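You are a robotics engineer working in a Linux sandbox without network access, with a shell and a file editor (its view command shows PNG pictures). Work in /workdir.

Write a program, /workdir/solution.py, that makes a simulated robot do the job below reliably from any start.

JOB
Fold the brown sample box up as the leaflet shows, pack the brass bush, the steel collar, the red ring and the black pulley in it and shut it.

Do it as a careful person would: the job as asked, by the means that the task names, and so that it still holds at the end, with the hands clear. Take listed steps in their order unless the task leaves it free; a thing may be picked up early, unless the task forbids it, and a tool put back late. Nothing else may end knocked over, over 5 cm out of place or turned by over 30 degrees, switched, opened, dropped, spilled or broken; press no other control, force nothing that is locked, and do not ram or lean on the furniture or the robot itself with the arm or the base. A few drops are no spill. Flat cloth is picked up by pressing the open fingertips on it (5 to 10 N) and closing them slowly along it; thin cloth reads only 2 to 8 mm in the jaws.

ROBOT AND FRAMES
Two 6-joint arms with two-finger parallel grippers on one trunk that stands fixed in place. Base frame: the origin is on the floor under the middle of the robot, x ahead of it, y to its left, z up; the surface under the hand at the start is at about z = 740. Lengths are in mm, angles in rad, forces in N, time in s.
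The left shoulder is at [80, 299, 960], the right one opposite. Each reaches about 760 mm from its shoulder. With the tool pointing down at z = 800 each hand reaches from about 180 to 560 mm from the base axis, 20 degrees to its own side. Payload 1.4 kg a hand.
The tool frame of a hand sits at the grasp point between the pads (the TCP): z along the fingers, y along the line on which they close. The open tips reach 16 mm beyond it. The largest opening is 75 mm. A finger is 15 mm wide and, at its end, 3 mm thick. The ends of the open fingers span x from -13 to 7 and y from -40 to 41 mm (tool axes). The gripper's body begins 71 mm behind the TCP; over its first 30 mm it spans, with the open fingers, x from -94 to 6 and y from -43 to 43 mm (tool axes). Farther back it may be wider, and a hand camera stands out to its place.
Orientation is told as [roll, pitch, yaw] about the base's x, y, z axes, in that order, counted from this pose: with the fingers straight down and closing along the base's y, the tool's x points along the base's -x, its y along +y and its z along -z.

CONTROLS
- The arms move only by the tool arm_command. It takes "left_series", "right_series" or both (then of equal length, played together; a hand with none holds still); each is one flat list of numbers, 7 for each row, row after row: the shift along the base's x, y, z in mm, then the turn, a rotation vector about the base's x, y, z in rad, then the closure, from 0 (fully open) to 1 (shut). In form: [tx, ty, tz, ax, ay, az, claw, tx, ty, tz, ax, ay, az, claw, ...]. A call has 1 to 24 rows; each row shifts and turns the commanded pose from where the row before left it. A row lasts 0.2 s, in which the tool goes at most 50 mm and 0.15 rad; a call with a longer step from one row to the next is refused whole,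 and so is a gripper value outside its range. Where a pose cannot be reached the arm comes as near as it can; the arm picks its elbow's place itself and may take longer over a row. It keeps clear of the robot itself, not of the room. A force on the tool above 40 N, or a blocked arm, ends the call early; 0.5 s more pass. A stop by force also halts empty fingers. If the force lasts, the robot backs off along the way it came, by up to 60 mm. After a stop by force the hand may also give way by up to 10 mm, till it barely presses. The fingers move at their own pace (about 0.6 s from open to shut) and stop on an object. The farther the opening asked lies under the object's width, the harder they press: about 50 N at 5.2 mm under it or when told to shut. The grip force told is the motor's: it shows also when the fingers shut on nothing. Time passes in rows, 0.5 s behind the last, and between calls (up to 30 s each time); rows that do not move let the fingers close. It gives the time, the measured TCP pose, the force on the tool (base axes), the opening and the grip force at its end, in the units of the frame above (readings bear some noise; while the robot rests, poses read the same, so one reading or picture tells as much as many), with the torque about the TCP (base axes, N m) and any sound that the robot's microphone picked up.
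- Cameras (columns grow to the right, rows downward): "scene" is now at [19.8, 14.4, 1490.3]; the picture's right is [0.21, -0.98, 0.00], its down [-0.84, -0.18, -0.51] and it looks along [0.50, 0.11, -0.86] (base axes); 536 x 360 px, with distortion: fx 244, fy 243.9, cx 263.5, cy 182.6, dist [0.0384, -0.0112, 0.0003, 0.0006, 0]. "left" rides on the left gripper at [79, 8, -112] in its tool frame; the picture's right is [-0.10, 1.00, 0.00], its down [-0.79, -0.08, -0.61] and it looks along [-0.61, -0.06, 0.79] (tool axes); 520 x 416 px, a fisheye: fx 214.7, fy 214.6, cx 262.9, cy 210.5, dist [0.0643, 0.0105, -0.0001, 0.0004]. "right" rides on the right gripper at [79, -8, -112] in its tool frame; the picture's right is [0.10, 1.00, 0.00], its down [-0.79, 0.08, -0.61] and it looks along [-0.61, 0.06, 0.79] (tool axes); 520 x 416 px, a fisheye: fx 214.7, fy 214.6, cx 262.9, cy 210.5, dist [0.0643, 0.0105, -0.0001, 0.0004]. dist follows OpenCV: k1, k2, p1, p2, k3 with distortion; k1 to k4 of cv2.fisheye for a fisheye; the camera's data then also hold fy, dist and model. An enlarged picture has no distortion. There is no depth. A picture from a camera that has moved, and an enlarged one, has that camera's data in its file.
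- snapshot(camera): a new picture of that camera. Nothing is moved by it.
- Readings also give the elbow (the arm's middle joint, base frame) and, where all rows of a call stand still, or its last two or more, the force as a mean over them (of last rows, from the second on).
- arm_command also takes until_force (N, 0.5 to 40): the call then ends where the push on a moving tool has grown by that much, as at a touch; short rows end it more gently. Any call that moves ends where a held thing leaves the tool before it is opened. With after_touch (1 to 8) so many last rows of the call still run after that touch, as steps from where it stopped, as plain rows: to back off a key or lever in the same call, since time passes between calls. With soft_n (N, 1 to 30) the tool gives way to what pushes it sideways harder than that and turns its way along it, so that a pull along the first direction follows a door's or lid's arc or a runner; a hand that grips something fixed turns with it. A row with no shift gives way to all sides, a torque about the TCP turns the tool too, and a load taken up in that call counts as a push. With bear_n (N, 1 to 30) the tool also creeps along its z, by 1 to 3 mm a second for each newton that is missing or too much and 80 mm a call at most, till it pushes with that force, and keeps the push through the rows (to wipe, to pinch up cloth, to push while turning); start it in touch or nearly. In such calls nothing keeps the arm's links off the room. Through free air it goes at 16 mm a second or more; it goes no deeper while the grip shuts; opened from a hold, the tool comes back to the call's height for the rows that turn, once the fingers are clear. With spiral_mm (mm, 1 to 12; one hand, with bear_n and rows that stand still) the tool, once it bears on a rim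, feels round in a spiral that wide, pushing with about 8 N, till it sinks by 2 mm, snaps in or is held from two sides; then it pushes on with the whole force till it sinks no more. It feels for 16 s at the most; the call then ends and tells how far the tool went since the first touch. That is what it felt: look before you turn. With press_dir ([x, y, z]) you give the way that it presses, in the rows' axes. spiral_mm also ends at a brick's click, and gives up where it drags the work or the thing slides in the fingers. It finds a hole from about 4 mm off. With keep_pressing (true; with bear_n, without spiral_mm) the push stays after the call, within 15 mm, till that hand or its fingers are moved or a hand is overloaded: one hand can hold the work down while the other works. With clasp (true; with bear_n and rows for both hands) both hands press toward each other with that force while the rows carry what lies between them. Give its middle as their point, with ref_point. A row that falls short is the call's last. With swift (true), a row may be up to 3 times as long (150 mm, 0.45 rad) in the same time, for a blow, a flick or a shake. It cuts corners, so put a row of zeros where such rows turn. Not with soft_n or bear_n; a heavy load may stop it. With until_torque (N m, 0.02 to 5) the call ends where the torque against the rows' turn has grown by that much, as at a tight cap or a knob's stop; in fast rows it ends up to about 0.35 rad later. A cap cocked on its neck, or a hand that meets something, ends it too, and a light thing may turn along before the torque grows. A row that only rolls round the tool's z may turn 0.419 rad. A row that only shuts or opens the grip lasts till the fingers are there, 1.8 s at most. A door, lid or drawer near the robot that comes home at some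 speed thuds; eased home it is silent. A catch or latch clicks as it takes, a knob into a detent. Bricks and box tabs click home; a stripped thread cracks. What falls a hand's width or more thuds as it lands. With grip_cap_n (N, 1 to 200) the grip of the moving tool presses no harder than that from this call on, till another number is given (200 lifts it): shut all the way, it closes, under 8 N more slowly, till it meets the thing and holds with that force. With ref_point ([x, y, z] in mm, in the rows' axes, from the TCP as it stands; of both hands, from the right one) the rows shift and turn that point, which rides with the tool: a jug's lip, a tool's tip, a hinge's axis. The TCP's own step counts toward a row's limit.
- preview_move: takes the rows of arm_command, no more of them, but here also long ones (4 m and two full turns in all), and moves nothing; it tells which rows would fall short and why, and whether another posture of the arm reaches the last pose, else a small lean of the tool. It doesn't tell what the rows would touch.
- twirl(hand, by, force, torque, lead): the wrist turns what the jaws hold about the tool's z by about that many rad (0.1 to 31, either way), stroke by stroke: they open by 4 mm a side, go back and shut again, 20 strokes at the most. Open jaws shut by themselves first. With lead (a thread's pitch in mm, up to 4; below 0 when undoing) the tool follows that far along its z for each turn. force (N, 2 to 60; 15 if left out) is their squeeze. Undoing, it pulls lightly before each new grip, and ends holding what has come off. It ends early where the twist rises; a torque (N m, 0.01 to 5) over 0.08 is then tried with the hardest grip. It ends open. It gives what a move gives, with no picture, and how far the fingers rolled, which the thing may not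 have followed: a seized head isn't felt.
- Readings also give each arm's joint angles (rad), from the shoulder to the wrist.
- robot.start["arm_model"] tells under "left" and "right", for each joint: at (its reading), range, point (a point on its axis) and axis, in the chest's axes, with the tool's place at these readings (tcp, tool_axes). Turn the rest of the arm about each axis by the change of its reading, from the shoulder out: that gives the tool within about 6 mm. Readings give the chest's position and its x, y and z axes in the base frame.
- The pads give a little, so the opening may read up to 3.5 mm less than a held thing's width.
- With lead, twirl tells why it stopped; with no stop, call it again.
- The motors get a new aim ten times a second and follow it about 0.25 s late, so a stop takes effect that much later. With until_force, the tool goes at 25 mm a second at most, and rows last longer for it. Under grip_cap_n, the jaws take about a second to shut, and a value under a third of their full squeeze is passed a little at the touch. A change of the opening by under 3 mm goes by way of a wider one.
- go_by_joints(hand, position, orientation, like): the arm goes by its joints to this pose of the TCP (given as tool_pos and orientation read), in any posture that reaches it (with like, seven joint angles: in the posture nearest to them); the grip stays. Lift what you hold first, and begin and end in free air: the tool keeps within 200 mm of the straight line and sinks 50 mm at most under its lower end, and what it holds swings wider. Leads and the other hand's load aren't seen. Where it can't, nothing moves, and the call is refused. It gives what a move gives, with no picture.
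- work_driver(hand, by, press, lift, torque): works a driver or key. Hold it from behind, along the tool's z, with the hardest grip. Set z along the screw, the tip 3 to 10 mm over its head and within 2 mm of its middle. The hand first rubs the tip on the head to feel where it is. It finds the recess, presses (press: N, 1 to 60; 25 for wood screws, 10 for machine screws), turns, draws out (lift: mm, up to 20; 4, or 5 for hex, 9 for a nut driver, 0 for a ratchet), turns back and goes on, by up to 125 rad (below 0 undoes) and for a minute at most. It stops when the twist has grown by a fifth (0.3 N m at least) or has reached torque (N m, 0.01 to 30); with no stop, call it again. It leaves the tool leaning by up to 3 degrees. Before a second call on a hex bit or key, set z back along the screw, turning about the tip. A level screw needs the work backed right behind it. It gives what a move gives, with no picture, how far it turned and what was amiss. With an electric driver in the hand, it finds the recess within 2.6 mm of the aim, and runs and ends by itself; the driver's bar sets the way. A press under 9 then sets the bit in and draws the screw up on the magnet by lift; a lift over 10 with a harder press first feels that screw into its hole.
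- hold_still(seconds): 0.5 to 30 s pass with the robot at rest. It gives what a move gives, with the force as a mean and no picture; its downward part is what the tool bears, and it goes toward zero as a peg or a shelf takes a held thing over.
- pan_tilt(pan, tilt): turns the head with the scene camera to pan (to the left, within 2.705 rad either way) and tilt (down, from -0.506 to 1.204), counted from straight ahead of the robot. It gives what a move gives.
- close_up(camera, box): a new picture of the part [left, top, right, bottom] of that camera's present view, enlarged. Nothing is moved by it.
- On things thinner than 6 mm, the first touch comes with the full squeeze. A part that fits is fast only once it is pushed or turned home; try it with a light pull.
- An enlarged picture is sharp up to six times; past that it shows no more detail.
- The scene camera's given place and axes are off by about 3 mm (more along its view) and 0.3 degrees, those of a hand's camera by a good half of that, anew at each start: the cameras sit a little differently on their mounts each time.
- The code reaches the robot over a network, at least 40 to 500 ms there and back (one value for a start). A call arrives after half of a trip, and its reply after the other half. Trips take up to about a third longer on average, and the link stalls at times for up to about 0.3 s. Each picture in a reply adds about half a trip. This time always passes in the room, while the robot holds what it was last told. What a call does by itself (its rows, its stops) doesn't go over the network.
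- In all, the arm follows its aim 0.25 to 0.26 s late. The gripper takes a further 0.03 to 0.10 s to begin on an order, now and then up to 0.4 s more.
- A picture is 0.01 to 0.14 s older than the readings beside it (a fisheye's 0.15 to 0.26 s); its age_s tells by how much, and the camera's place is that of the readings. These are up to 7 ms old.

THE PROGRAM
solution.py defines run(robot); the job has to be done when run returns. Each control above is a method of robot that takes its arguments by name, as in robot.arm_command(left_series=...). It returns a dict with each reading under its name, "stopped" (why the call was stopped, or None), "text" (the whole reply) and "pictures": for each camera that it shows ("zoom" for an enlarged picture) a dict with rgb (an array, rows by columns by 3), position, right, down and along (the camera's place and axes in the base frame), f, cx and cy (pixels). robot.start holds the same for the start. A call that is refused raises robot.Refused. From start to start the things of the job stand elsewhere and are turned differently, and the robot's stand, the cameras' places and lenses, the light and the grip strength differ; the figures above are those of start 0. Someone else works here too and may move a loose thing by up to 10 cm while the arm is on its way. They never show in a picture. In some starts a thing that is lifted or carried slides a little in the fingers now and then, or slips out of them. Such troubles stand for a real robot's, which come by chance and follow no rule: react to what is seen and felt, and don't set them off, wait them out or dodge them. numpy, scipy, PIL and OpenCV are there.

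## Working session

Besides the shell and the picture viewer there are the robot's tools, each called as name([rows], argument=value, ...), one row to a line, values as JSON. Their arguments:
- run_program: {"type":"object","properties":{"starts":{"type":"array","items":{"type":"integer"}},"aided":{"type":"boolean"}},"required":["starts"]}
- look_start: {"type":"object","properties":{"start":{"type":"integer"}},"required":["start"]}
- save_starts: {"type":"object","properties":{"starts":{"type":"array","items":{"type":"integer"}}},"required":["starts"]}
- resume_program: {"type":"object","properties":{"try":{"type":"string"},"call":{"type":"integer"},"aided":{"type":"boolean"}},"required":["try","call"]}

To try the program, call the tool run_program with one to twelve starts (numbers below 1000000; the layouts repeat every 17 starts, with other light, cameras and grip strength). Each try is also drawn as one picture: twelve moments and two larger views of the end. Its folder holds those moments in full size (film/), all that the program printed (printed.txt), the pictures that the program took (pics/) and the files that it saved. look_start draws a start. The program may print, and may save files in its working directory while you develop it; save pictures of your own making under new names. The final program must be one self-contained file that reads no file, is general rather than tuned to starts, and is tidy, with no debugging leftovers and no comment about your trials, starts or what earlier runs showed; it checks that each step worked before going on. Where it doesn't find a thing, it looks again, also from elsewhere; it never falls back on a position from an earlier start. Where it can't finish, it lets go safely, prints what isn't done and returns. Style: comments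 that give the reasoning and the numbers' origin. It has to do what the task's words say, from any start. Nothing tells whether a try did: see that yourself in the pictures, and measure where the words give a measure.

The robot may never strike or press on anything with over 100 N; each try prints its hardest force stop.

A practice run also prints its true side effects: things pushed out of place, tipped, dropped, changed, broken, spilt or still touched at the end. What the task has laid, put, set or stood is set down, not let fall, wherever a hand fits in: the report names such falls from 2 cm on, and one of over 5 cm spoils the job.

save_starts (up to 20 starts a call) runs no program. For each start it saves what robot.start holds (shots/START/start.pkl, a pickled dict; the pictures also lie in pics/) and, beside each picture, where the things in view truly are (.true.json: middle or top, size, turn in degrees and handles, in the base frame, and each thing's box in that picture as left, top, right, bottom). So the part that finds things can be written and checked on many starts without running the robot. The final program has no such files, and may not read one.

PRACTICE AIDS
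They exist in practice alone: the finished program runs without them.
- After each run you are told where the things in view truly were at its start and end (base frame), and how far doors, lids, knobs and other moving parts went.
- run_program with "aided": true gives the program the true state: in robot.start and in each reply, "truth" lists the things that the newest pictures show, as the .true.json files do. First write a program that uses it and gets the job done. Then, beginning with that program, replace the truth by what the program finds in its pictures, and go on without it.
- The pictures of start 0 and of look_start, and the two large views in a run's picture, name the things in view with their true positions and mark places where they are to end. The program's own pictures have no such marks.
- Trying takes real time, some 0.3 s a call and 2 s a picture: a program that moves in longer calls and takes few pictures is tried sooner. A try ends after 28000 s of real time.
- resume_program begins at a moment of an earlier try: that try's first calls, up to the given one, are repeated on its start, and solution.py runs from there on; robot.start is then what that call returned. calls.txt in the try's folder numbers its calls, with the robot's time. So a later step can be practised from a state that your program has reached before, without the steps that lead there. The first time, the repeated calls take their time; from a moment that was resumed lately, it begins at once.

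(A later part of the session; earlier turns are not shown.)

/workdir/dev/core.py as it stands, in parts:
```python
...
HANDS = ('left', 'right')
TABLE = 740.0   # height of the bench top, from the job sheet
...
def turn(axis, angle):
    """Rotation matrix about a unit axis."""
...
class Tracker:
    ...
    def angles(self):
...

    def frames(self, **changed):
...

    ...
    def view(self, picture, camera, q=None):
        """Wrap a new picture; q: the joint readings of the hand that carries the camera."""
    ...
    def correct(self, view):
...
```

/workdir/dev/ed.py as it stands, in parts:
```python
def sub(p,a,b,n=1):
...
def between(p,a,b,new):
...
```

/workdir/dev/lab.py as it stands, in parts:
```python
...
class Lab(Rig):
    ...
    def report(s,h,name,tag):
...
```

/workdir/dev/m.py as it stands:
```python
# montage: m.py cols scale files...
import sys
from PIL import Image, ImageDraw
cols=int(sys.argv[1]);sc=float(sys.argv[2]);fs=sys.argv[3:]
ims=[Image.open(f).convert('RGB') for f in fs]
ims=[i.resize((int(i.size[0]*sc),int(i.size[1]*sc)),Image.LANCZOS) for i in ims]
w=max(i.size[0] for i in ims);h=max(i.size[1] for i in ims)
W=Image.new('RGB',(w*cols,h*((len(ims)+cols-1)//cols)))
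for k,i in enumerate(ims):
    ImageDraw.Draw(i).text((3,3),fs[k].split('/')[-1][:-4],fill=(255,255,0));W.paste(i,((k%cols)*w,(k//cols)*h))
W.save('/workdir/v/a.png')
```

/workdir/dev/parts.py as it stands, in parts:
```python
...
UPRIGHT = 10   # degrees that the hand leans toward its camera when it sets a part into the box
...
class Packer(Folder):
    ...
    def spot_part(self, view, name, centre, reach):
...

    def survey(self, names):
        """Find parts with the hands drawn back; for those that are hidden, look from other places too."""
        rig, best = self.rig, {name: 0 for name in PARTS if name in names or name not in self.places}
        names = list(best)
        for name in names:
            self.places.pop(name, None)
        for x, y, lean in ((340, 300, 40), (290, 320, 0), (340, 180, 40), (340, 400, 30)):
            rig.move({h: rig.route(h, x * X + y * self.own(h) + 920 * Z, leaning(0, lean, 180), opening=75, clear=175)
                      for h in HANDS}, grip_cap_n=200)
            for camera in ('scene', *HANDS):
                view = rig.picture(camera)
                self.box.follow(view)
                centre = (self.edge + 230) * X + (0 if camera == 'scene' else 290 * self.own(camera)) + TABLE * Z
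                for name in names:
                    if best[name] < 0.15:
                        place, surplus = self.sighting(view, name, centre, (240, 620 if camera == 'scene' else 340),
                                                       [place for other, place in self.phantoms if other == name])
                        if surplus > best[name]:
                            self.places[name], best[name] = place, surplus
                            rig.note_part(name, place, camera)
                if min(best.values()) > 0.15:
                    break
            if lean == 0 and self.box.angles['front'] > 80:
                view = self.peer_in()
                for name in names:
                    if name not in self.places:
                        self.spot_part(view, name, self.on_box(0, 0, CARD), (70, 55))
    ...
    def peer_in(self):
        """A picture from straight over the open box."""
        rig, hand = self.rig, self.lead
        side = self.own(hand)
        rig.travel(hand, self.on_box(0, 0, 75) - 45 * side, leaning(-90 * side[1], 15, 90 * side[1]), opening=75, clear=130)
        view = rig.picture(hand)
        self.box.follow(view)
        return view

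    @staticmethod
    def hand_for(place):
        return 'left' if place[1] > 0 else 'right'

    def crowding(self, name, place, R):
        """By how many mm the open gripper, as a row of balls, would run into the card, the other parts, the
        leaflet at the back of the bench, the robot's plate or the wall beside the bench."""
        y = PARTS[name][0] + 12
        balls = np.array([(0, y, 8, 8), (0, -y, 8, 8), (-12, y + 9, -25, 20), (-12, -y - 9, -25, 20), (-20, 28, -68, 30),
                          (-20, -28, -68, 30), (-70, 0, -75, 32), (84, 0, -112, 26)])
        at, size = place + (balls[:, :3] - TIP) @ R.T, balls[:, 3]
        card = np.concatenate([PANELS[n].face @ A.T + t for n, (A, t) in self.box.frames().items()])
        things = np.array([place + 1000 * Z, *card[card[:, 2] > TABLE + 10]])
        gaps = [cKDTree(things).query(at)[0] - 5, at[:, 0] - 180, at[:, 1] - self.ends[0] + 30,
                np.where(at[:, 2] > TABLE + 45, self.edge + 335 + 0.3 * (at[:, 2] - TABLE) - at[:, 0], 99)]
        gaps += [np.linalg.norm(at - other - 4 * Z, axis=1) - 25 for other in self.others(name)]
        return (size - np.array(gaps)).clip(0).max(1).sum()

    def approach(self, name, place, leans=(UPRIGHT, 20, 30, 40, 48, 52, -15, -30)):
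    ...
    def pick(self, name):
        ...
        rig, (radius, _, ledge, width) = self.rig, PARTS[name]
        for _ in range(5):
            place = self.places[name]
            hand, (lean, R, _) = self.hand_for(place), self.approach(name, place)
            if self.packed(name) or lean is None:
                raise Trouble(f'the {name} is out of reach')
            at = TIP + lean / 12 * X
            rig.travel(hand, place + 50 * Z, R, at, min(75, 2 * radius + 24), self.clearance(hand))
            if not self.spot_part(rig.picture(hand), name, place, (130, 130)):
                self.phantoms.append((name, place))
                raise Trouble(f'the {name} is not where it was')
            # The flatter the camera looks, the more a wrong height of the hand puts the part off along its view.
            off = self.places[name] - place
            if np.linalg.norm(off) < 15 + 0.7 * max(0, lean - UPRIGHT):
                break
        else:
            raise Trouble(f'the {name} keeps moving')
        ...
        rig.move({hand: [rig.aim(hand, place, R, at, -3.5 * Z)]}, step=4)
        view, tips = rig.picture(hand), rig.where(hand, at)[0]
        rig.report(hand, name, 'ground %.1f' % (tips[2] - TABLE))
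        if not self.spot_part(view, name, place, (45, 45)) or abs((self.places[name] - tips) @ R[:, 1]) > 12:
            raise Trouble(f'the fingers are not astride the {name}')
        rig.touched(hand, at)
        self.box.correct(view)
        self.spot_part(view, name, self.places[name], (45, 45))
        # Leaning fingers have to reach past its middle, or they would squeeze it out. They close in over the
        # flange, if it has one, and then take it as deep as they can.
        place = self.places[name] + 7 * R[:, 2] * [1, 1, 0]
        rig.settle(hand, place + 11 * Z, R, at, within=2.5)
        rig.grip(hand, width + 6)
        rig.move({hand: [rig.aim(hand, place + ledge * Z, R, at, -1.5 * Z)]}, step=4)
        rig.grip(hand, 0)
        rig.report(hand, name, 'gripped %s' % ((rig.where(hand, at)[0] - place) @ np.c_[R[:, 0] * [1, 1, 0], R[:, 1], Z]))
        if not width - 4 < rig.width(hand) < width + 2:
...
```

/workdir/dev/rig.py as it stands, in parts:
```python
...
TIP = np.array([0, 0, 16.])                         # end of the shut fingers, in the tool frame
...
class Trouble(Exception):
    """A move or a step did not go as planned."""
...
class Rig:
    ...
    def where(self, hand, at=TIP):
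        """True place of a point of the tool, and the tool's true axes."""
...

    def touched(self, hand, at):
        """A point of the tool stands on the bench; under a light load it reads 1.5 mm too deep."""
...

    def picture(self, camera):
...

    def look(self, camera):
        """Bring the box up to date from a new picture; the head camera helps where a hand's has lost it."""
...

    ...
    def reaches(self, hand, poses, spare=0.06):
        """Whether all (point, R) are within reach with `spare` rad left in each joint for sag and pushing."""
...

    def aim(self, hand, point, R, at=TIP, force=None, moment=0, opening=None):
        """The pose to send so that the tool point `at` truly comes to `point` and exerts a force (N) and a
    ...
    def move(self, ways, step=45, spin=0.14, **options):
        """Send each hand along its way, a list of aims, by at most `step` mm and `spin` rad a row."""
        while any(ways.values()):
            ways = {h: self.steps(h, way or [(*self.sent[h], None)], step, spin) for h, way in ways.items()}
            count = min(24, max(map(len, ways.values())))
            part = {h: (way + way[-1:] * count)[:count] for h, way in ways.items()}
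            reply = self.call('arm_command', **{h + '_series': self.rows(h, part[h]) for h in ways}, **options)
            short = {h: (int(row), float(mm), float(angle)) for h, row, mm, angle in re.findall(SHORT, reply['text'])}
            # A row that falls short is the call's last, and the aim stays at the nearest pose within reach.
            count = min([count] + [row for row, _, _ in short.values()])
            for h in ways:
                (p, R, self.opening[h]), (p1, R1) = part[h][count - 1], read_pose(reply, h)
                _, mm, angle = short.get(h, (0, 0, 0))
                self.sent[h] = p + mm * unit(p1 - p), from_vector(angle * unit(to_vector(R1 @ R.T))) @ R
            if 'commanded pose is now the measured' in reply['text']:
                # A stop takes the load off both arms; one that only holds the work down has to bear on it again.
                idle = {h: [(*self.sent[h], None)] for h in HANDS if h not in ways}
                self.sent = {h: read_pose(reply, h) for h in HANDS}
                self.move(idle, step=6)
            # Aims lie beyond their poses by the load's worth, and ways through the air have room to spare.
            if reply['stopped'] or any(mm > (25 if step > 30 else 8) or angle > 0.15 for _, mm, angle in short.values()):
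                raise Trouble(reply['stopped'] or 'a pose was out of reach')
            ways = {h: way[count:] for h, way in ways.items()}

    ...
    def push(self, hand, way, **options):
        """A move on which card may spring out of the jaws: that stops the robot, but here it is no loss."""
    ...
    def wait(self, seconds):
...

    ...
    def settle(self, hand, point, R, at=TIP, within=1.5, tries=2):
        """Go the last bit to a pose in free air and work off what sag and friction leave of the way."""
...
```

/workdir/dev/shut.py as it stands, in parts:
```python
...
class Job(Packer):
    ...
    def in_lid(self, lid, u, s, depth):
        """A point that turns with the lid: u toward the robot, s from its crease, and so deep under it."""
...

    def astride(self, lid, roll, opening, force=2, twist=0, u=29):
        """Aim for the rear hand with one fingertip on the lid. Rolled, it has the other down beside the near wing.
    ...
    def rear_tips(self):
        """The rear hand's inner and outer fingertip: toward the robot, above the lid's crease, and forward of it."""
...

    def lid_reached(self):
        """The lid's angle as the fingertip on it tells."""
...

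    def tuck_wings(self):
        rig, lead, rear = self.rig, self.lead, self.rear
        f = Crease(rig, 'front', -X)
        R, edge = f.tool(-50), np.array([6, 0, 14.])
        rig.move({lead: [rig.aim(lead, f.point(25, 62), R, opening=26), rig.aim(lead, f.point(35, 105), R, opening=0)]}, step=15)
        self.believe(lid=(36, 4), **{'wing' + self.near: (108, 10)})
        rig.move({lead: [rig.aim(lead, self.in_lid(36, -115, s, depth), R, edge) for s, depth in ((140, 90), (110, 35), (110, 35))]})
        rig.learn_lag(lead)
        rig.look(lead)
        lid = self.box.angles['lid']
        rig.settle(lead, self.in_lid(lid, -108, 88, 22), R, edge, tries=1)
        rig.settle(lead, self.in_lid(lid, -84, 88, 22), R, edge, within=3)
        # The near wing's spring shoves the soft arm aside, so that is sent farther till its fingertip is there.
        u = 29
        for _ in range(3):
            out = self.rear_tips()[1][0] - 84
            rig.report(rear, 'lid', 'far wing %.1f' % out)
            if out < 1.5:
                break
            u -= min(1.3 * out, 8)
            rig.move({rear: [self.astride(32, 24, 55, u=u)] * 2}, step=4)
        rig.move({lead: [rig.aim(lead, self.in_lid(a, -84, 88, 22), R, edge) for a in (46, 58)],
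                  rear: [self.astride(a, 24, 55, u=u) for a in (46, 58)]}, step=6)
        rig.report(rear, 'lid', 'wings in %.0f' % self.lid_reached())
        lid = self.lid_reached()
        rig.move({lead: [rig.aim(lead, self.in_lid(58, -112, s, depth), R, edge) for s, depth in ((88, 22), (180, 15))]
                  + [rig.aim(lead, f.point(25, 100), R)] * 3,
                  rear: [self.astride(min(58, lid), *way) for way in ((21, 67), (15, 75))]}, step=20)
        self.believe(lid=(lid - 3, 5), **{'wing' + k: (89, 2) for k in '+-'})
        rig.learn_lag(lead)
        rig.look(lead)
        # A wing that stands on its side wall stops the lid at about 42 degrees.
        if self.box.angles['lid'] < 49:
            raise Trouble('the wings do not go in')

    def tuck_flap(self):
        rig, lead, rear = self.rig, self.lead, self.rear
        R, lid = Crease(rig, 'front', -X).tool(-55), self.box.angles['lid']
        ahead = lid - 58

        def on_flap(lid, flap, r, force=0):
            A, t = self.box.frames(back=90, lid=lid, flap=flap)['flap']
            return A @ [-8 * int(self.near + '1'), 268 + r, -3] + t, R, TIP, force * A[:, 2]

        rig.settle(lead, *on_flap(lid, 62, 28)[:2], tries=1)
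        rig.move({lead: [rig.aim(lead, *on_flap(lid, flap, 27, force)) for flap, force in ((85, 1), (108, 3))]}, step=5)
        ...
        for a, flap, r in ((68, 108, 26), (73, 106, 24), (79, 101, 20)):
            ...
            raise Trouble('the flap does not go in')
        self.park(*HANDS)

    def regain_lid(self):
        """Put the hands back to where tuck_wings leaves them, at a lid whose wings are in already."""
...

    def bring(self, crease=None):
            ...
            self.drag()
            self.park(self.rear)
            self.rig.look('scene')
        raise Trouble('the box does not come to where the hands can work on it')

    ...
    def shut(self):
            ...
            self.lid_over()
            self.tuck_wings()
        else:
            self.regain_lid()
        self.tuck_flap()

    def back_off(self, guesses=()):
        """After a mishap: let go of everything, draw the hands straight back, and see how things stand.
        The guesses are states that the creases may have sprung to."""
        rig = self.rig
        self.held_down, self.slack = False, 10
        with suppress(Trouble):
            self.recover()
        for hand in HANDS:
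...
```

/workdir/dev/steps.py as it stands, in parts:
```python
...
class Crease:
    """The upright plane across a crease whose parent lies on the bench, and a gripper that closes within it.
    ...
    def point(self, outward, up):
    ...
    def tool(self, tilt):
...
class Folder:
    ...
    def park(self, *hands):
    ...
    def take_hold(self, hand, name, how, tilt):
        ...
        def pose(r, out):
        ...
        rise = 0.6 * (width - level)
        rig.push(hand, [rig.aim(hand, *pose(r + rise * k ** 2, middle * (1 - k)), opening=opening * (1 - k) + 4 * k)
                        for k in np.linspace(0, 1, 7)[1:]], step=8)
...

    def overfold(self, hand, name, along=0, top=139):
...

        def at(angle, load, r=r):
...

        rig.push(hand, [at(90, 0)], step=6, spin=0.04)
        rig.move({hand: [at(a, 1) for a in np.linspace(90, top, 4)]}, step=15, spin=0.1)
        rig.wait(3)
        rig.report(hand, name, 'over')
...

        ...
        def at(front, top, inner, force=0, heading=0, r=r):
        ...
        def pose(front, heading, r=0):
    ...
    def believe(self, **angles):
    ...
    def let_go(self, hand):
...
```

View /workdir/v/a.png

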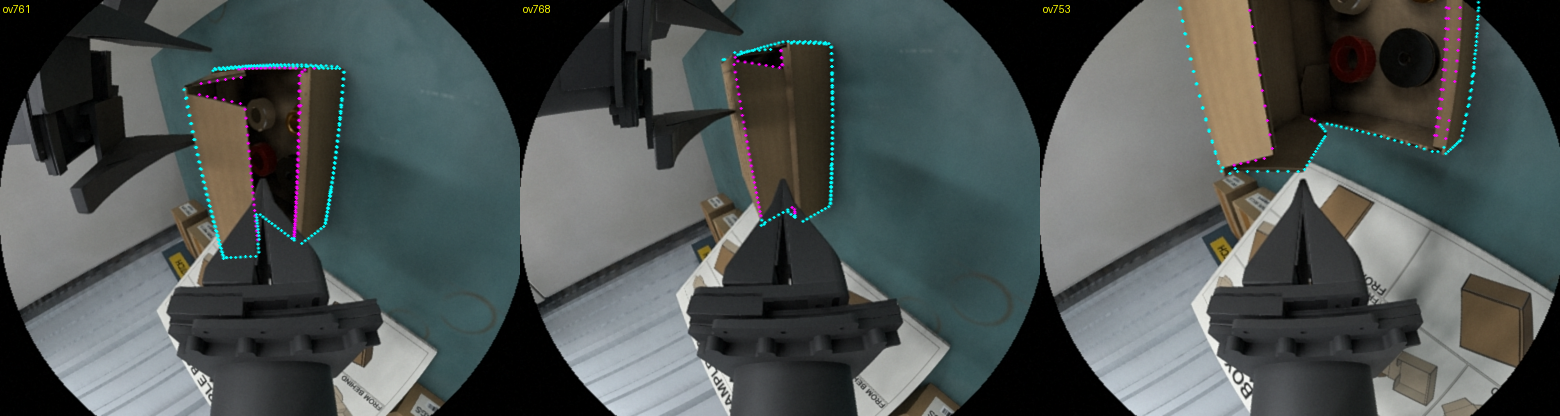

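```bash
cd /workdir/dev; python3 t45.py 089_start129 right 392 400; python3 t45.py 089_start129 right 476 484; cd ..; awk '{print substr($0,1,200)}' runs/089_start129/log.txt | sed -n '/479 pinched/,$p' | head -60 | sed -E 's/ (fr|to|in|s[+-]|fe[+-]|be[+-])=[-0-9]+(\([-0-9]+\))?//g'; grep -h -E ' (caught|pinched) (wing|side|flap)' runs/089_start*/log.txt | awk '{print $2,$3,$4,$5}' | paste - - | sort | awk '{printf "%s %s %s %s %s | ", $2,$3,$4,$7,$8}'
```

```text
392 t698.5 [281. -74.  37.] lean 20 w 38.1 cmd 38 g 0.2 F [0.7, 0.6, 0.8] None []
393 t700.0 [281. -74.  15.] lean 20 w 38.1 cmd 38 g 0.0 F [2.2, 0.7, 0.2] None []
394 t702.1 [306. -70.  28.] lean 21 w 4.0 cmd 4 g 5.7 F [0.1, 0.0, -0.3] stopped in row 6 (right hand): the held thing left the tool; the commanded pose is now the measured one []
395 t703.1 [306. -70.  28.] lean 21 w 4.0 cmd 4 g 5.2 F [-0.1, 0.4, -0.7] None []
396 t704.3 [301. -68.  29.] lean 20 w 4.3 cmd 4 g 6.4 F [0.4, -0.4, 0.5] None []
397 t710.1 [302. -68.  29.] lean 20 w 4.3 cmd 0 g 6.6 F [0.3, -0.3, 0.6] None []
398 t711.1 [303. -69.  28.] lean 19 w 4.7 cmd 0 g 6.6 F [0.2, 1.2, -0.1] None []
399 t714.6 [324. -69.  14.] lean 51 w 1.9 cmd 0 g 58.7 F [-0.3, -0.3, 0.1] stopped in row 11 (right hand): the held thing left the tool; the commanded pose is now the measured one []
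400 t715.6 [323. -70.  14.] lean 51 w 1.9 cmd 0 g 58.7 F [-1.1, -0.6, 1.5] None []
476 t855.9 [494. -82.  28.] lean 1 w 37.5 cmd 38 g 0.1 F [0.3, -0.5, 0.0] None []
477 t857.0 [498. -79.  16.] lean 0 w 37.5 cmd 38 g 0.0 F [-3.8, -1.8, -0.2] None []
478 t859.5 [487. -76.  27.] lean 1 w 5.6 cmd 4 g 13.4 F [1.1, -0.2, 2.3] None []
479 t865.3 [487. -76.  27.] lean 1 w 5.6 cmd 0 g 13.1 F [1.0, 1.0, 1.4] None []
480 t866.3 [484. -75.  27.] lean 1 w 5.6 cmd 0 g 12.5 F [0.9, -2.0, 1.5] None []
481 t869.2 [485. -58.  34.] lean 53 w 5.0 cmd 0 g 59.0 F [-3.8, -2.1, 10.1] None []
482 t872.9 [485. -58.  34.] lean 53 w 5.0 cmd 0 g 59.6 F [-3.9, -2.3, 9.8] None []
483 t875.1 [496. -70.  37.] lean 5 w 1.9 cmd 0 g 59.0 F [-2.5, -0.7, 3.1] None []
484 t876.3 [489. -69.  34.] lean 3 w 39.7 cmd 40 g 0.1 F [0.0, -1.2, 1.0] None []
    479 pinched wing- w5.6 g13 F [1.  1.  1.4] M [ 0.2  0.7 -0.4] w-=54.2
    482 over wing- w5.0 g60 F [-3.9 -2.3  9.8] M [-0.6  1.4  0.9] w-=95.6
  look right 0.99 152 d0 #486 t878 box 399,137,181 (true 409,146,181 z2 tilt0) w+=83(82) w-=64(63)
  look right 1.00 156 d0 #488 t880 box 401,138,180 (true 409,146,181 z2 tilt0) w+=83(82) w-=64(63)
    491 caught wing- w5.0 g2 F [-1.4 -0.8 -0.4] M [ 0.1  0.2 -0.5] w-=84.1
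    492 pinched wing- w2.2 g49 F [ 1.1 -0.8  0.4] M [0.4 0.4 0.6] w-=89.3
    495 over wing- w2.2 g49 F [-0.4 -2.   3.6] M [0.1 0.5 0.5] w-=139.4
  look right 0.98 181 d0 #499 t901 box 392,134,180 (true 399,142,180 z1 tilt0) w+=83(82) w-=81(80)
  look right 0.99 148 d0 #501 t906 box 393,137,180 (true 399,142,180 z1 tilt0) w+=83(82) w-=81(80)
    507 shut flap w59.8 g11 F [-0.4 -1.5 17.7] M [1.9 1.4 0.3] 
    509 held flap w36.9 g12 F [ 0.3 -2.8 18.7] M [ 2.8  0.6 -0.5] fl=24.6
  look right 1.00 159 d0 #513 t929 box 392,147,180 (true 398,153,180 z1 tilt0) fl=12(11) w+=83(82) w-=81(
  look right 0.98 122 d0 #515 t932 box 392,149,180 (true 398,153,180 z1 tilt0) fl=11(11) w+=83(82) w-=81(
    520 shut flap w41.2 g8 F [-1.  -1.1 11.8] M [ 2.7  1.1 -0.3] fl=11.1
   > 521 right hand out of reach, approached as far as the arm can: row 9 (row 9: the arm would meet the other arm; short by 4.0 mm and 0.035 rad)
   > 522 right hand out of reach, approached as far as the arm can: row 1 (row 1: the arm would meet the other arm; short by 12.0 mm and 0.07 rad)
  look right 1.00 124 d0 #525 t951 box 392,150,180 (true 398,153,180 z2 tilt0) fl=25(26) w+=82(82) w-=81(
  look right 0.99 141 d0 #527 t954 box 392,149,180 (true 398,153,180 z2 tilt0) fl=25(26) w+=81(82) w-=81(
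    533 shut flap w34.4 g6 F [ 1.3 -0.2  9. ] M [ 1.4  1.1 -0.4] fl=27.3
   > 534 right hand out of reach, approached as far as the arm can: row 9 (row 9: the arm would meet the other arm; short by 8.0 mm and 0.07 rad)
   > 535 right hand out of reach, approached as far as the arm can: row 1 (row 1: the arm would meet the other arm; short by 9.0 mm and 0.07 rad)
  look right 1.00 121 d0 #538 t971 box 391,149,180 (true 398,152,180 z2 tilt0) fl=35(35) w+=81(82) w-=81(
  look right 1.00 135 d0 #540 t974 box 391,149,180 (true 398,152,180 z2 tilt0) fl=35(35) w+=80(82) w-=81(
    546 shut flap w2.5 g20 F [-1.2  0.9 11.1] M [ 1.3  0.1 -0.4] fl=83.7
  look right 1.00 124 d0 #549 t989 box 392,150,180 (true 397,153,180 z1 tilt0) fl=43(42) w+=80(82) w-=80(
  look right 1.00 122 d0 #551 t992 box 391,151,180 (true 397,153,180 z1 tilt0) fl=43(42) w+=80(82) w-=80(
   > 554 stopped in row 6 (right hand): the held thing left the tool; the commanded pose is now the measured one
    556 caught flap w4.3 g6 F [ 0.6 -1.5  0.9] M [ 1.4  0.8 -0.2] fl=88.0
    557 pinched flap w1.9 g59 F [0.  0.  3.3] M [ 0.7  3.  -0.4] fl=94.7
   > 559 right hand out of reach, approached as far as the arm can: row 7 (row 7: the arm would meet the other arm; short by 3.0 mm and 0.052 rad)
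   > 560 right hand out of reach, approached as far as the arm can: row 1 (row 1: the arm would meet the other arm; short by 4.0 mm and 0.07 rad)
   > 561 right hand out of reach, approached as far as the arm can: row 1 (row 1: the arm would meet the other arm; short by 5.0 mm and 0.07 rad)
   > 562 right hand out of reach, approached as far as the arm can: row 1 (row 1: the arm would meet the other arm; short by 5.0 mm and 0.07 rad)
   > 563 right hand out of reach, approached as far as the arm can: row 1 (row 1: the arm would meet the other arm; short by 5.0 mm and 0.07 rad)
   > 564 right hand out of reach, approached as far as the arm can: row 1 (row 1: the arm would meet the other arm; short by 5.0 mm and 0.07 rad)
   > 565 right hand out of reach, approached as far as the arm can: row 1 (row 1: the arm would meet the other arm; short by 5.0 mm and 0.07 rad)
   > 566 right hand out of reach, approached as far as the arm can: row 1 (row 1: the arm would meet the other arm; short by 5.0 mm and 0.07 rad)
   > 567 right hand out of reach, approached as far as the arm can: row 1 (row 1: the arm would meet the other arm; short by 5.0 mm and 0.07 rad)
   > 568 right hand out of reach, approached as far as the arm can: row 1 (row 1: the arm would meet the other arm; short by 5.0 mm and 0.07 rad)
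   > 569 right hand out of reach, approached as far as the arm can: row 1 (row 1: the arm would meet the other arm; short by 5.0 mm and 0.07 rad)
   > 570 right hand out of reach, approached as far as the arm can: row 1 (row 1: the arm would meet the other arm; short by 5.0 mm and 0.07 rad)
   > 571 right hand out of reach, approached as far as the arm can: row 1 (row 1: the arm would meet the other arm; short by 5.0 mm and 0.07 rad)
   > 572 right hand out of reach, approached as far as the arm can: row 1 (row 1: the arm would meet the other arm; short by 5.0 mm and 0.07 rad)
   > 573 right hand out of reach, approached as far as the arm can: row 1 (row 1: the arm would meet the other arm; short by 5.0 mm and 0.07 rad)
   > 574 right hand out of reach, approached as far as the arm can: row 1 (row 1: the arm would meet the other arm; short by 5.0 mm and 0.07 rad)
   > 575 right hand out of reach, approached as far as the arm can: row 1 (row 1: the arm would meet the other arm; short by 5.0 mm and 0.07 rad)
   > 576 right hand out of reach, approached as far as the arm can: row 1 (row 1: the arm would meet the other arm; short by 5.0 mm and 0.07 rad)
   > 577 right hand out of reach, approached as far as the arm can: row 1 (row 1: the arm would meet the other arm; short by 5.0 mm and 0.07 rad)
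   > 578 right hand out of reach, approached as far as the arm can: row 1 (row 1: the arm would meet the other arm; short by 6.0 mm and 0.07 rad)
   > 579 right hand out of reach, approached as far as the arm can: row 1 (row 1: the arm would meet the other arm; short by 5.0 mm and 0.07 rad)
   > 580 right hand out of reach, approached as far as the arm can: row 1 (row 1: the arm would meet the other arm; short by 5.0 mm and 0.07 rad)
   > 581 right hand out of reach, approached as far as the arm can: row 1 (row 1: the arm would meet the other arm; short by 5.0 mm and 0.07 rad)
   > 582 right hand out of reach, approached as far as the arm can: row 1 (row 1: the arm would meet the other arm; short by 5.0 mm and 0.07 rad)
   > 583 right hand out of reach, approached as far as the arm can: row 1 (row 1: the arm would meet the other arm; short by 5.0 mm and 0.07 rad)
   > 584 right hand out of reach, approached as far as the arm can: row 1 (row 1: the arm would meet the other arm; short by 4.0 mm and 0.07 rad)
   > 585 right hand out of reach, approached as far as the arm can: row 1 (row 1: the arm would meet the other arm; short by 5.0 mm and 0.07 rad)
   > 586 right hand out of reach, approached as far as the arm can: row 1 (row 1: the arm would meet the other arm; short by 5.0 mm and 0.07 rad)
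   > 587 right hand out of reach, approached as far as the arm can: row 1 (row 1: the arm would meet the other arm; short by 4.0 mm and 0.07 rad)
   > 588 right hand out of reach, approached as far as the arm can: row 1 (row 1: the arm would meet the other arm; short by 4.0 mm and 0.07 rad)
   > 589 right hand out of reach, approached as far as the arm can: row 1 (row 1: the arm would meet the other arm; short by 4.0 mm and 0.07 rad)
flap w3.6 g1 w2.0 g53 | flap w3.7 g0 w1.9 g59 | flap w4.0 g4 w2.1 g51 | flap w4.1 g6 w4.1 g6 | flap w4.2 g0 w2.1 g52 | flap w4.2 g2 w1.9 g60 | flap w4.2 g2 w2.0 g57 | flap w4.2 g5 w1.9 g59 | flap w4.3 g1 w2.0 g54 | flap w4.3 g6 w1.9 g59 | flap w4.4 g1 w2.1 g53 | flap w4.4 g2 w2.1 g50 | flap w4.5 g2 w2.1 g52 | flap w4.5 g2 w2.2 g58 | side+ w3.8 g1 w2.0 g53 | side+ w3.8 g6 w3.8 g6 | side+ w4.1 g5 w2.1 g53 | side+ w4.2 g0 w0.0 g46 | side+ w4.7 g6 w1.9 g59 | side+ w4.9 g8 w4.9 g8 | side+ w5.0 g6 w5.0 g6 | side+ w5.1 g6 w5.1 g7 | side- w4.1 g4 w2.1 g53 | side- w4.2 g4 w2.1 g52 | side- w4.2 g8 w4.2 g7 | side- w4.3 g4 w1.9 g59 | side- w4.5 g4 w2.1 g53 | side- w4.6 g10 w4.6 g10 | side- w5.0 g6 w5.0 g5 | wing+ w3.1 g1 w1.9 g59 | wing+ w3.4 g1 w1.9 g60 | wing+ w3.6 g1 w2.0 g57 | wing+ w3.8 g4 w2.1 g52 | wing+ w4.0 g6 w4.0 g5 | wing+ w4.3 g6 w4.3 g7 | wing- w3.8 g5 w1.9 g60 | wing- w3.8 g5 w2.1 g52 | wing- w3.9 g3 w2.0 g58 | wing- w4.0 g7 w4.0 g7 | wing- w4.3 g6 w4.3 g6 | wing- w4.8 g4 w2.1 g53 | wing- w5.0 g2 w2.2 g49 | wing- w5.3 g7 w5.1 g7 | wing- w5.6 g13 w5.6 g13 | 
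```

```bash
cd /workdir; awk '{print substr($0,1,150)}' runs/089_start131/log.txt | grep -v '^  look' | sed -n '/ 7[0-9] /,/ 135 /p' | head -70; cd dev; python3 t45.py 089_start131 left 80 92 bush; sed -n 292,316p steps.py
```

```text
    72 set 3.5 steel collar w39.0 g51 F [-2.3  1.5  7.7] M [-1.7 -0.8 -0.2] 
  !! 76 steel collar right 1.00
    76 part steel collar right [ 333.2 -419.6    0. ] err [-6.8  0.4] true z (8.0, 0)
  !! 79 brass bush left 1.00
    79 part brass bush left [683.9 306.9  -0. ] err [-9.1  7.9] true z (10.0, 0)
    83 ground -1.7 brass bush w65.7 g0 F [-4.6 -0.7  7.4] M [1.9 0.1 1.1] 
  !! 83 brass bush left 0.89
    83 part brass bush left [672.1 310.2  -0. ] err [-20.9  11.2] true z (10.0, 0)
  !! 83 brass bush left 0.84
    83 part brass bush left [673.  309.9  -0. ] err [-20.   10.9] true z (10.0, 0)
    88 gripped [4.4 1.5 4.2] brass bush w0.0 g39 F [-0.5  0.3  0.2] M [-0.3 -0.2  0. ] 
  !! 88 the brass bush is not between the fingers
  !! 90 brass bush scene 0.65
  !! 91 brass bush left 0.67
  !! 92 brass bush right 0.00
  !! 94 brass bush scene 0.65
  !! 95 brass bush left 0.12
  !! 96 brass bush right 0.12
  !! 98 brass bush scene 0.55
  !! 99 brass bush left 0.75
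  !! 100 brass bush right 0.02
  !! 102 brass bush scene 0.65
  !! 103 brass bush left 0.75
  !! 104 brass bush right 0.00
  !! 104 TROUBLE not found: brass bush @ sides:192 stand_up:186 bring:173 clear_bench:241 survey:72
  !! 109 == sides
  !! 111 brass bush scene 0.70
  !! 111 steel collar scene 0.99
    111 part steel collar scene [ 338.9 -417.3    0. ] err [-1.1  2.7] true z (8.0, 0)
  !! 111 red ring scene 0.85
    111 part red ring scene [ 376.7 -339.6    0. ] err [-5.3  5.4] true z (9.0, 0)
  !! 111 black pulley scene 0.69
  !! 112 brass bush left 0.72
  !! 112 red ring left 0.00
  !! 112 black pulley left 1.00
    112 part black pulley left [378.3 412.5   0. ] err [-14.7  -0.5] true z (9.0, 0)
  !! 113 brass bush right 0.00
  !! 113 red ring right 1.00
    113 part red ring right [ 377.6 -340.7   -0. ] err [-4.4  4.3] true z (9.0, 0)
  !! 115 brass bush scene 0.65
  !! 116 brass bush left 0.07
  !! 117 brass bush right 0.12
  !! 119 brass bush scene 0.50
  !! 120 brass bush left 0.77
  !! 121 brass bush right 0.00
  !! 123 brass bush scene 0.70
  !! 124 brass bush left 0.75
  !! 125 brass bush right 0.05
  !! 125 TROUBLE not found: brass bush @ sides:192 stand_up:186 bring:173 clear_bench:229 survey:72
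  !! 130 == sides
  !! 132 brass bush scene 0.70
  !! 132 steel collar scene 0.99
    132 part steel collar scene [ 339.  -417.1    0. ] err [-1.   2.9] true z (8.0, 0)
  !! 132 red ring scene 0.85
    132 part red ring scene [ 376.5 -339.4    0. ] err [-5.5  5.6] true z (9.0, 0)
  !! 132 black pulley scene 0.70
  !! 133 brass bush left 0.77
  !! 133 red ring left 0.00
  !! 133 black pulley left 1.00
    133 part black pulley left [378.  413.1   0. ] err [-15.    0.1] true z (9.0, 0)
  !! 134 brass bush right 0.00
  !! 134 red ring right 1.00
    134 part red ring right [ 378.5 -340.9   -0. ] err [-3.5  4.1] true z (9.0, 0)
  !! 136 brass bush scene 0.70
  !! 137 brass bush left 0.08
  !! 138 brass bush right 0.10
  !! 140 brass bush scene 0.60
  !! 141 brass bush left 0.75
  !! 142 brass bush right 0.00
  !! 144 brass bush scene 0.80
80 t97.7 [689. 305.  36.] lean 40 w 65.7 cmd 66 g 0.1 F [0.0, -0.7, 0.7] None [('brass', [693.0, 299.0, 750.0], True)]
81 t98.9 [686. 308.  14.] lean 40 w 65.7 cmd 66 g 0.1 F [1.0, 0.3, 1.5] None [('brass', [693.0, 299.0, 750.0], True)]
82 t101.6 [679. 309.   0.] lean 38 w 65.7 cmd 66 g 0.1 F [-4.6, -0.7, 7.4] None [('brass', [693.0, 299.0, 750.0], True)]
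83 t101.6 [679. 309.   1.] lean 38 w 65.7 cmd 66 g 0.1 F [-4.6, -0.7, 7.4] None [('brass', [693.0, 299.0, 750.0], True)]
84 t103.5 [677. 310.   4.] lean 40 w 65.7 cmd 66 g 0.0 F [1.3, 0.1, 0.0] None [('brass', [693.0, 299.0, 750.0], True)]
85 t104.4 [677. 311.  10.] lean 40 w 65.7 cmd 66 g 0.1 F [-0.4, -0.5, 0.0] None [('brass', [693.0, 299.0, 750.0], True)]
86 t105.4 [677. 311.  10.] lean 40 w 33.8 cmd 34 g 0.1 F [0.4, 0.0, 0.1] None [('brass', [693.0, 299.0, 750.0], True)]
87 t107.0 [676. 311.   8.] lean 39 w 33.8 cmd 34 g 0.1 F [0.4, -0.2, 0.6] None [('brass', [693.0, 299.0, 750.0], True)]
88 t107.9 [674. 311.   6.] lean 38 w 0.0 cmd 0 g 39.4 F [-0.5, 0.3, 0.2] None [('brass', [703.0, 298.0, 750.0], True)]
89 t112.1 [342. 301. 184.] lean 40 w 74.9 cmd 75 g 0.1 F [0.6, 0.3, 0.2] None [('brass', [703.0, 298.0, 750.0], True)]
90 t112.1 [342. 301. 184.] lean 40 w 74.9 cmd 75 g 0.1 F [0.6, 0.3, 0.2] None [('brass', [703.0, 298.0, 750.0], True)]
91 t112.1 [340. 300. 182.] lean 40 w 74.9 cmd 75 g 0.1 F [0.6, 0.3, 0.2] None [('brass', [703.0, 298.0, 750.0], True)]
92 t112.1 [340. 301. 182.] lean 40 w 74.9 cmd 75 g 0.1 F [0.6, 0.3, 0.2] None [('brass', [703.0, 298.0, 750.0], True)]
        else:
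            raise Trouble('the inner wall does not come up')
        c = Crease(rig, 'front', **how)

        def at(front, top, inner, force=0, heading=0, r=r):
            place = polar(48.5, front) + polar(6, front + top) + polar(r, front + top + inner)
            return rig.aim(hand, c.point(*place), c.tool(front + top + inner - 90), c.tip(0),
                           c.way(*polar(force, heading)), -55 * (force > 0) * c.axis)

        rig.move({hand: [at(f, 14, 31 - f / 8, 5, f + 90) for f in np.linspace(8, 66, 6)]}, step=15)
        rig.report(hand, 'front', 'up r%.0f' % r)
        rig.wait(2)
        rig.move({hand: [at(f, 6, 22) for f in (50, 36)]}, step=12)
        rig.grip(hand, 22)
        self.believe(front=(34, 6), top=(4, 3), inner=(16, 6))

    def over_front(self):
        return self.across(self.lead, 'inner', [(45, 25, -45), (-60, 75, 35), (-35, 47, 45)])

    def fold_top(self):
        """Of the two creases beside the narrow top strip, the one that yields first takes all of a fold. So the
        fingers slide down over the strip, which leaves only the outer one free, and bend that."""
        rig, hand, how = self.rig, self.lead, self.over_front()
        c = Crease(rig, 'front', **how)
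```

```bash
cd /workdir; awk '{print substr($0,1,150)}' runs/089_start131/log.txt | grep -v '^  look' | sed -n '/ 144 brass/,/ 165 /p' | head -20; python3 dev/m.py 3 1 runs/089_start131/ov090.png runs/089_start131/ov099.png runs/089_start131/ov079.png
```

```text
  !! 144 brass bush scene 0.80
    144 part brass bush scene [693.8 303.5  -0. ] err [-9.2  5.5] true z (10.0, 0)
  !! 145 brass bush left 0.75
  !! 146 brass bush right 0.00
  !! 149 brass bush left 1.00
    149 part brass bush left [696.3 306.4  -0. ] err [-6.7  8.4] true z (10.0, 0)
    153 ground -0.1 brass bush w65.7 g0 F [-4.7  0.9  5.4] M [ 0.8 -0.2  0.9] 
  !! 153 brass bush left 0.94
    153 part brass bush left [684.7 305.6  -0. ] err [-18.3   7.6] true z (10.0, 0)
  !! 153 brass bush left 0.89
    153 part brass bush left [682.7 305.1  -0. ] err [-20.3   7.1] true z (10.0, 0)
    158 gripped [1.5 0.2 5.2] brass bush w26.2 g51 F [0.6 0.2 2.3] M [0.3 0.3 0.1] 
    162 set 2.1 brass bush w26.2 g52 F [-2.5 -2.   4.3] M [-0.1 -0.2  0.1] 
  !! 166 brass bush left 1.00
    166 part brass bush left [489.  408.9   0. ] err [-10.    8.9] true z (10.0, 0)
    187 shut side+ w59.5 g0 F [-2.4  0.8 16.7] M [ 0.2 -4.2 -1.1] 
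    189 held side+ w6.3 g0 F [ 3.4 -0.1 11.6] M [ 0.5 -0.3 -0.2] 
    200 shut side+ w60.0 g7 F [-1.8  0.7 17.3] M [-0.1 -5.   0. ] 
    202 held side+ w56.0 g10 F [ 0.6 -0.1 19.2] M [ 0.2 -6.2  0.6] s+=24.4
    214 shut side+ w48.6 g8 F [-1.2  0.  12.2] M [ 0.6 -3.4 -0.2] s+=7.7
```

View /workdir/v/a.png

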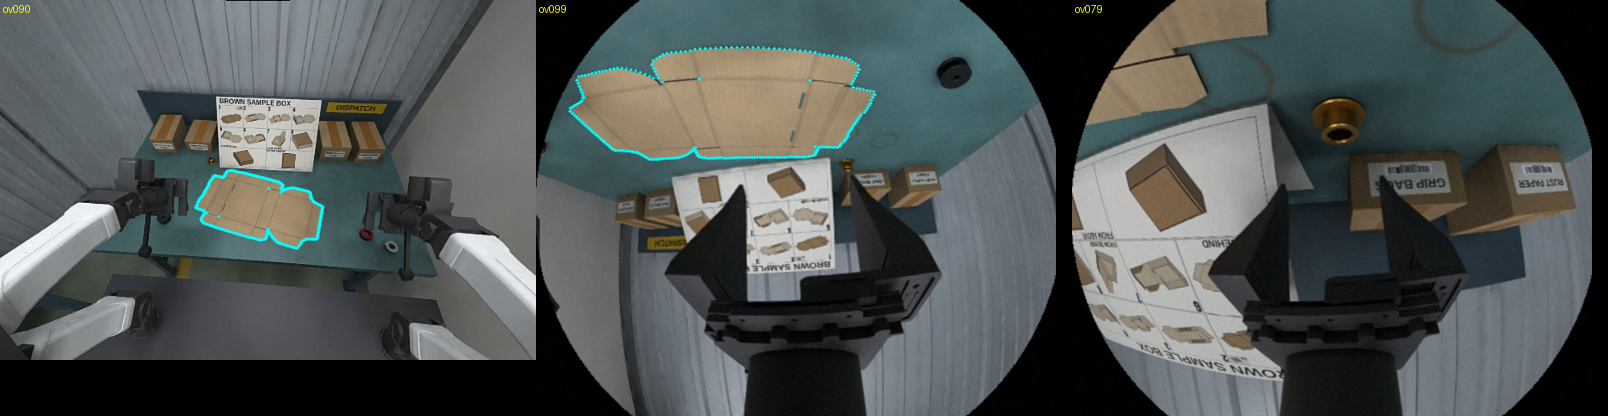

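```bash
cd /workdir/dev; for f in core rig steps parts shut; do cp $f.py ${f}_089.bak; done; cat ed.py; cat > /tmp/e.py <<'EOF'
from ed import *
between('parts.py',"            if not self.spot_part(rig.picture(hand), name, place, (130, 130)):","        # Leaning fingers have to reach past","""            view = rig.picture(hand)
            if not self.spot_part(view, name, place, (130, 130)):
                self.phantoms.append((name, place))
                raise Trouble(f'the {name} is not where it was')
            # The flatter the camera looks, the more a wrong height of the hand puts the part off along its view.
            off = self.places[name] - place
            if np.linalg.norm(off) < 15 + 0.7 * max(0, lean - UPRIGHT):
                break
        else:
            raise Trouble(f'the {name} keeps moving')
        # So the open fingers first touch the bench astride the part, and the picture is read again with that height.
        place = place + (off if rig.reaches(hand, [(place + off, R)], 0.02) else off @ R[:, 1] * R[:, 1])
        rig.settle(hand, place + 32 * Z, R, at, tries=1)
        rig.move({hand: [rig.aim(hand, place + 11 * Z, R, at)]}, step=8)
        rig.move({hand: [rig.aim(hand, place, R, at, -3.5 * Z)]}, step=4)
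        rig.report(hand, name, 'ground %.1f' % (rig.where(hand, at)[0][2] - TABLE))
        if rig.where(hand, at)[0][2] > TABLE + 13:
            raise Trouble(f'a finger has come down on the {name}')
        rig.touched(hand, at)
        self.box.correct(view)
        self.spot_part(view, name, self.places[name], (45, 45))
""")
sub('parts.py',"""        names = list(best)
""","""        names, hints = list(best), []
""")
sub('parts.py',"""                        if surplus > best[name]:
""","""                        # Two cameras that half recognise a part at one place are as good as one that is sure.
                        if surplus > -0.2:
                            if any(eye != camera and other == name and np.linalg.norm(there - place) < 25
                                   for eye, other, there in hints):
                                surplus = max(surplus, 0.01)
                            hints.append((camera, name, place))
                        if surplus > best[name]:
""")
sub('steps.py',"opening=opening * (1 - k) + 4 * k)","opening=opening * (1 - k))")
sub('steps.py',"""        rig.move({hand: [at(a, 1) for a in np.linspace(90, top, 4)]}, step=15, spin=0.1)
""","""        rig.push(hand, [at(a, 1) for a in np.linspace(90, top, 4)], step=15, spin=0.1)
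""")
sub('shut.py',"""            self.park(self.rear)
            self.rig.look('scene')
        raise Trouble('the box does""","""            self.park(*HANDS)
            self.rig.look('scene')
        raise Trouble('the box does""")
sub('rig.py',"""        while any(ways.values()):
""","""        shortfalls = 0
        while any(ways.values()):
""")
sub('rig.py',"""            if reply['stopped'] or any(mm > (25 if step > 30 else 8) or angle > 0.15 for _, mm, angle in short.values()):
""","""            shortfalls += bool(short)
            if reply['stopped'] or shortfalls > 12 or any(mm > (25 if step > 30 else 8) or angle > 0.15
                                                          for _, mm, angle in short.values()):
""")
between('shut.py',"    def tuck_flap(self):","    def regain_lid","""    def tuck_flap(self, over):
        \"\"\"The lead hand bends the flap in to `over` degrees while the lid comes down; tells whether it went in.\"\"\"
        rig, lead, rear = self.rig, self.lead, self.rear
        R, lid = Crease(rig, 'front', -X).tool(-55), self.box.angles['lid']
        ahead = lid - 58

        def on_flap(lid, flap, r, force=0):
            A, t = self.box.frames(back=90, lid=lid, flap=flap)['flap']
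            return A @ [-8 * int(self.near + '1'), 268 + r, -3] + t, R, TIP, force * A[:, 2]

        rig.settle(lead, *on_flap(lid, 62, 28)[:2], tries=1)
        rig.move({lead: [rig.aim(lead, *on_flap(lid, flap, 27, force)) for flap, force in ((85, 1), (over, 3))]}, step=5)
        rig.report(lead, 'lid', 'pushed %s' % ((rig.where(lead)[0] - on_flap(lid, over, 27)[0]) @ turn(Z, self.box.pose[2])))
        for a, flap, r in ((68, over, 26), (73, over - 2, 24), (79, over - 7, 20)):
            rig.move({lead: [rig.aim(lead, *on_flap(a, flap, r, 3))], rear: [self.astride(a - ahead, 15, 75, 3)]}, step=4)
            rig.report(lead, 'lid', 'down %s' % ((rig.where(lead)[0] - on_flap(a, flap, r)[0]) @ turn(Z, self.box.pose[2])))
        rig.move({lead: [rig.aim(lead, on_flap(79, 101, 20)[0] - k * R[:, 2], R) for k in (10, 70, 70, 70)]}, step=15)
        self.believe(lid=(79, 4), flap=(92, 5))
        rig.look(lead)
        rig.move({rear: [self.astride(a, 15, 75, force) for a, force in ((84, 3), (90, 4))]}, step=5)
        # A flap that stands on the front wall stops the lid at about 73 degrees.
        if self.lid_reached() > 80:
            rig.move({rear: [self.astride(90, 15, 75, 9)]}, step=5)
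            rig.wait(2)
        rig.report(rear, 'lid', 'pressed %.0f' % self.lid_reached())
        if self.lid_reached() > 83:
            return True
        rig.move({rear: [self.astride(a, 15, 75) for a in (73, 65, 58)],
                  lead: [rig.aim(lead, Crease(rig, 'front', -X).point(25, 100), R)]}, step=8)
        self.believe(lid=(58, 5), flap=(78, 6))
        rig.look(lead)
        return False

""")
sub('shut.py',"""            self.regain_lid()
        self.tuck_flap()
""","""            self.regain_lid()
        if not any(self.tuck_flap(over) for over in (117, 127, 137)):
            raise Trouble('the flap does not go in')
        self.let_go(self.rear)
        self.believe(lid=(90, 5), flap=(89, 2))
        self.rig.look(self.lead)
        if self.box.angles['lid'] < 80:
            raise Trouble('the lid does not stay shut')
        self.park(*HANDS)
""")
EOF
python3 /tmp/e.py; python3 -c "import shut"; grep -h -E ' (wings in|far wing|stop) ' ../runs/089_start*/log.txt | sed -E 's/ (be[+-]|s[+-]|fl)=[-0-9.]+//g; s/ M \[[^]]*\]//' | cut -c1-130
```

```text
def sub(p,a,b,n=1):
    p='/workdir/dev/'+p;s=open(p).read();assert s.count(a)==n,(p,a,s.count(a));open(p,'w').write(s.replace(a,b))
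def between(p,a,b,new):
    p='/workdir/dev/'+p;s=open(p).read();i=s.index(a);k=s.index(b,i) if b else len(s);open(p,'w').write(s[:i]+new+s[k:])
    670 stop lid w54.9 g0 F [-0.9 -1.4 -0.8] w+=80.8 ba=90.5 li=35.4 w-=80.2
    676 far wing 10.7 lid w54.9 g0 F [-2.1 -1.8  1.4] w+=80.3 ba=90.5 li=35.3 w-=90.6
    677 far wing 7.2 lid w54.9 g1 F [-3.8 -2.   1.5] w+=80.2 ba=90.5 li=36.6 w-=93.2
    678 far wing 4.1 lid w54.9 g1 F [-4.5 -2.4  1.6] w+=80.4 ba=90.6 li=37.1 w-=99.9
    680 wings in 59 lid w54.9 g0 F [-4.  -3.4  4.6] w+=86.4 ba=90.6 li=56.6 w-=114.0
    743 stop lid w55.3 g1 F [-0.8 -1.6  0.4] w+=88.6 li=35.3 ba=90.6
    749 far wing 3.2 lid w55.3 g0 F [-1.7 -2.9  0.9] w+=87.8 li=35.3 ba=90.5 w-=97.1
    750 far wing 1.4 lid w55.3 g0 F [-3.5 -2.1  1.6] w+=87.7 li=35.4 ba=90.5 w-=97.3
    751 wings in 60 lid w55.1 g0 F [-2.7 -2.6  2. ] w+=86.6 li=60.5 ba=89.3 w-=88.1
    637 stop lid w54.7 g0 F [-0.7 -1.   0.3] w+=73.5 li=32.4 ba=90.6 w-=78.6
    643 far wing 9.4 lid w54.7 g1 F [-1.  -1.6  1.6] w+=73.5 li=32.3 ba=90.6 w-=96.0
    644 far wing 6.8 lid w54.7 g0 F [-2.1 -2.7  0.1] w+=74.2 li=33.3 ba=90.6 w-=96.6
    645 far wing 4.4 lid w54.7 g1 F [-3.2 -1.8  1.4] w+=78.2 li=34.2 ba=90.6 w-=98.1
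    647 wings in 56 lid w55.0 g1 F [-3.7 -3.5  4.6] w+=86.8 li=53.8 ba=90.1 w-=114.3
    750 stop lid w55.5 g0 F [-0.2 -0.8  1. ] w+=86.3 li=33.0 ba=90.6
    756 far wing 6.2 lid w55.5 g0 F [-1.3 -1.6  1.6] w+=86.0 li=33.0 ba=90.6 w-=101.6
    757 far wing 3.5 lid w55.1 g0 F [-2.1 -2.   2.4] w+=85.8 li=34.3 ba=90.5 w-=104.7
    758 far wing 1.2 lid w55.5 g0 F [-2.8 -0.5  0.9] w+=85.8 li=34.8 ba=90.5 w-=109.4
    759 wings in 58 lid w55.5 g0 F [-3.3 -5.2  4.8] w+=88.1 li=54.6 ba=90.3 w-=111.4
    799 stop lid w54.7 g2 F [-3.2 -5.7  5.6] w+=78.7 li=54.7 ba=68.9
    805 far wing 10.5 lid w54.7 g1 F [-0.6 -0.8  2. ] w+=78.8 li=53.8 ba=71.0 w-=77.5
    806 far wing -0.7 lid w54.7 g1 F [-1.9 -1.4  1.3] w+=78.4 li=53.8 ba=70.4 w-=77.1
    807 wings in 49 lid w55.5 g5 F [-5.  -4.6  9.8] w+=78.2 li=54.0 ba=71.5 w-=76.4
    592 stop lid w54.9 g1 F [ 0.3 -1.   0.5] li=35.1 ba=90.5 w+=93.6
    598 far wing 5.2 lid w54.9 g1 F [-1.1 -2.7  0.6] li=35.0 ba=90.5 w-=91.8 w+=92.6
    599 far wing 3.2 lid w54.9 g1 F [-2.9 -2.2  0.6] li=36.1 ba=90.5 w-=94.4 w+=91.4
    600 far wing 2.8 lid w54.9 g1 F [-4.  -2.1  1.5] li=36.4 ba=90.5 w-=95.3 w+=90.9
    602 wings in 59 lid w54.9 g0 F [-5.9 -6.8  6.5] li=57.4 ba=89.4 w-=102.2 w+=91.4
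    636 stop lid w55.2 g1 F [-1.5 -2.1  0.3] li=35.6 ba=90.5 w+=88.6
    642 far wing 7.3 lid w55.2 g0 F [-1.4 -2.6  2. ] w-=95.4 li=35.6 ba=90.5 w+=88.2
    643 far wing 5.3 lid w55.2 g0 F [-3.1 -2.   0.9] w-=96.9 li=36.2 ba=90.5 w+=87.9
    644 far wing 2.2 lid w55.2 g0 F [-3.6 -1.9  1.6] w-=103.9 li=36.7 ba=90.5 w+=88.1
    646 wings in 58 lid w55.2 g1 F [-5.3 -5.6  6.1] w-=113.7 li=56.2 ba=90.5 w+=93.3Traceback (most recent call last):
  File "/tmp/e.py", line 1, in <module>
    from ed import *
ModuleNotFoundError: No module named 'ed'
```

```bash
cd /workdir/dev; cat >> /tmp/e.py <<'EOF'
sub('shut.py',"""    def tuck_wings(self):
""","""    def tuck_wings(self, half):
        \"\"\"Each hand holds one wing `half` mm from the lid's middle while the lid comes down; tells whether they went in.\"\"\"
""")
sub('shut.py',"self.in_lid(lid, -84, 88, 22)","self.in_lid(lid, -half, 88, 22)")
sub('shut.py',"self.rear_tips()[1][0] - 84","self.rear_tips()[1][0] - half")
sub('shut.py',"self.in_lid(a, -84, 88, 22)","self.in_lid(a, -half, 88, 22)")
sub('shut.py',"""        if self.box.angles['lid'] < 49:
            raise Trouble('the wings do not go in')
""","""        if self.box.angles['lid'] > 49:
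            return True
        rig.move({rear: [self.astride(*way) for way in ((30, 15, 75), (26, 22, 69), (26, 23, 62), (26, 24, 55), (32, 24, 55))]},
                 step=8)
        return False
""")
sub('shut.py',"""            self.tuck_wings()
""","""            if not any(self.tuck_wings(half) for half in (84, 80, 76)):
                raise Trouble('the wings do not go in')
""")
EOF
PYTHONPATH=. python3 /tmp/e.py; python3 -c "import shut"; cd ..; cp dev/driver.py solution.py; cat solution.py
```

```text
import sys
sys.path.insert(0,'/workdir/dev')
from lab import *
from shut import *
@guarded
def run(g,j):
    j.do()
```

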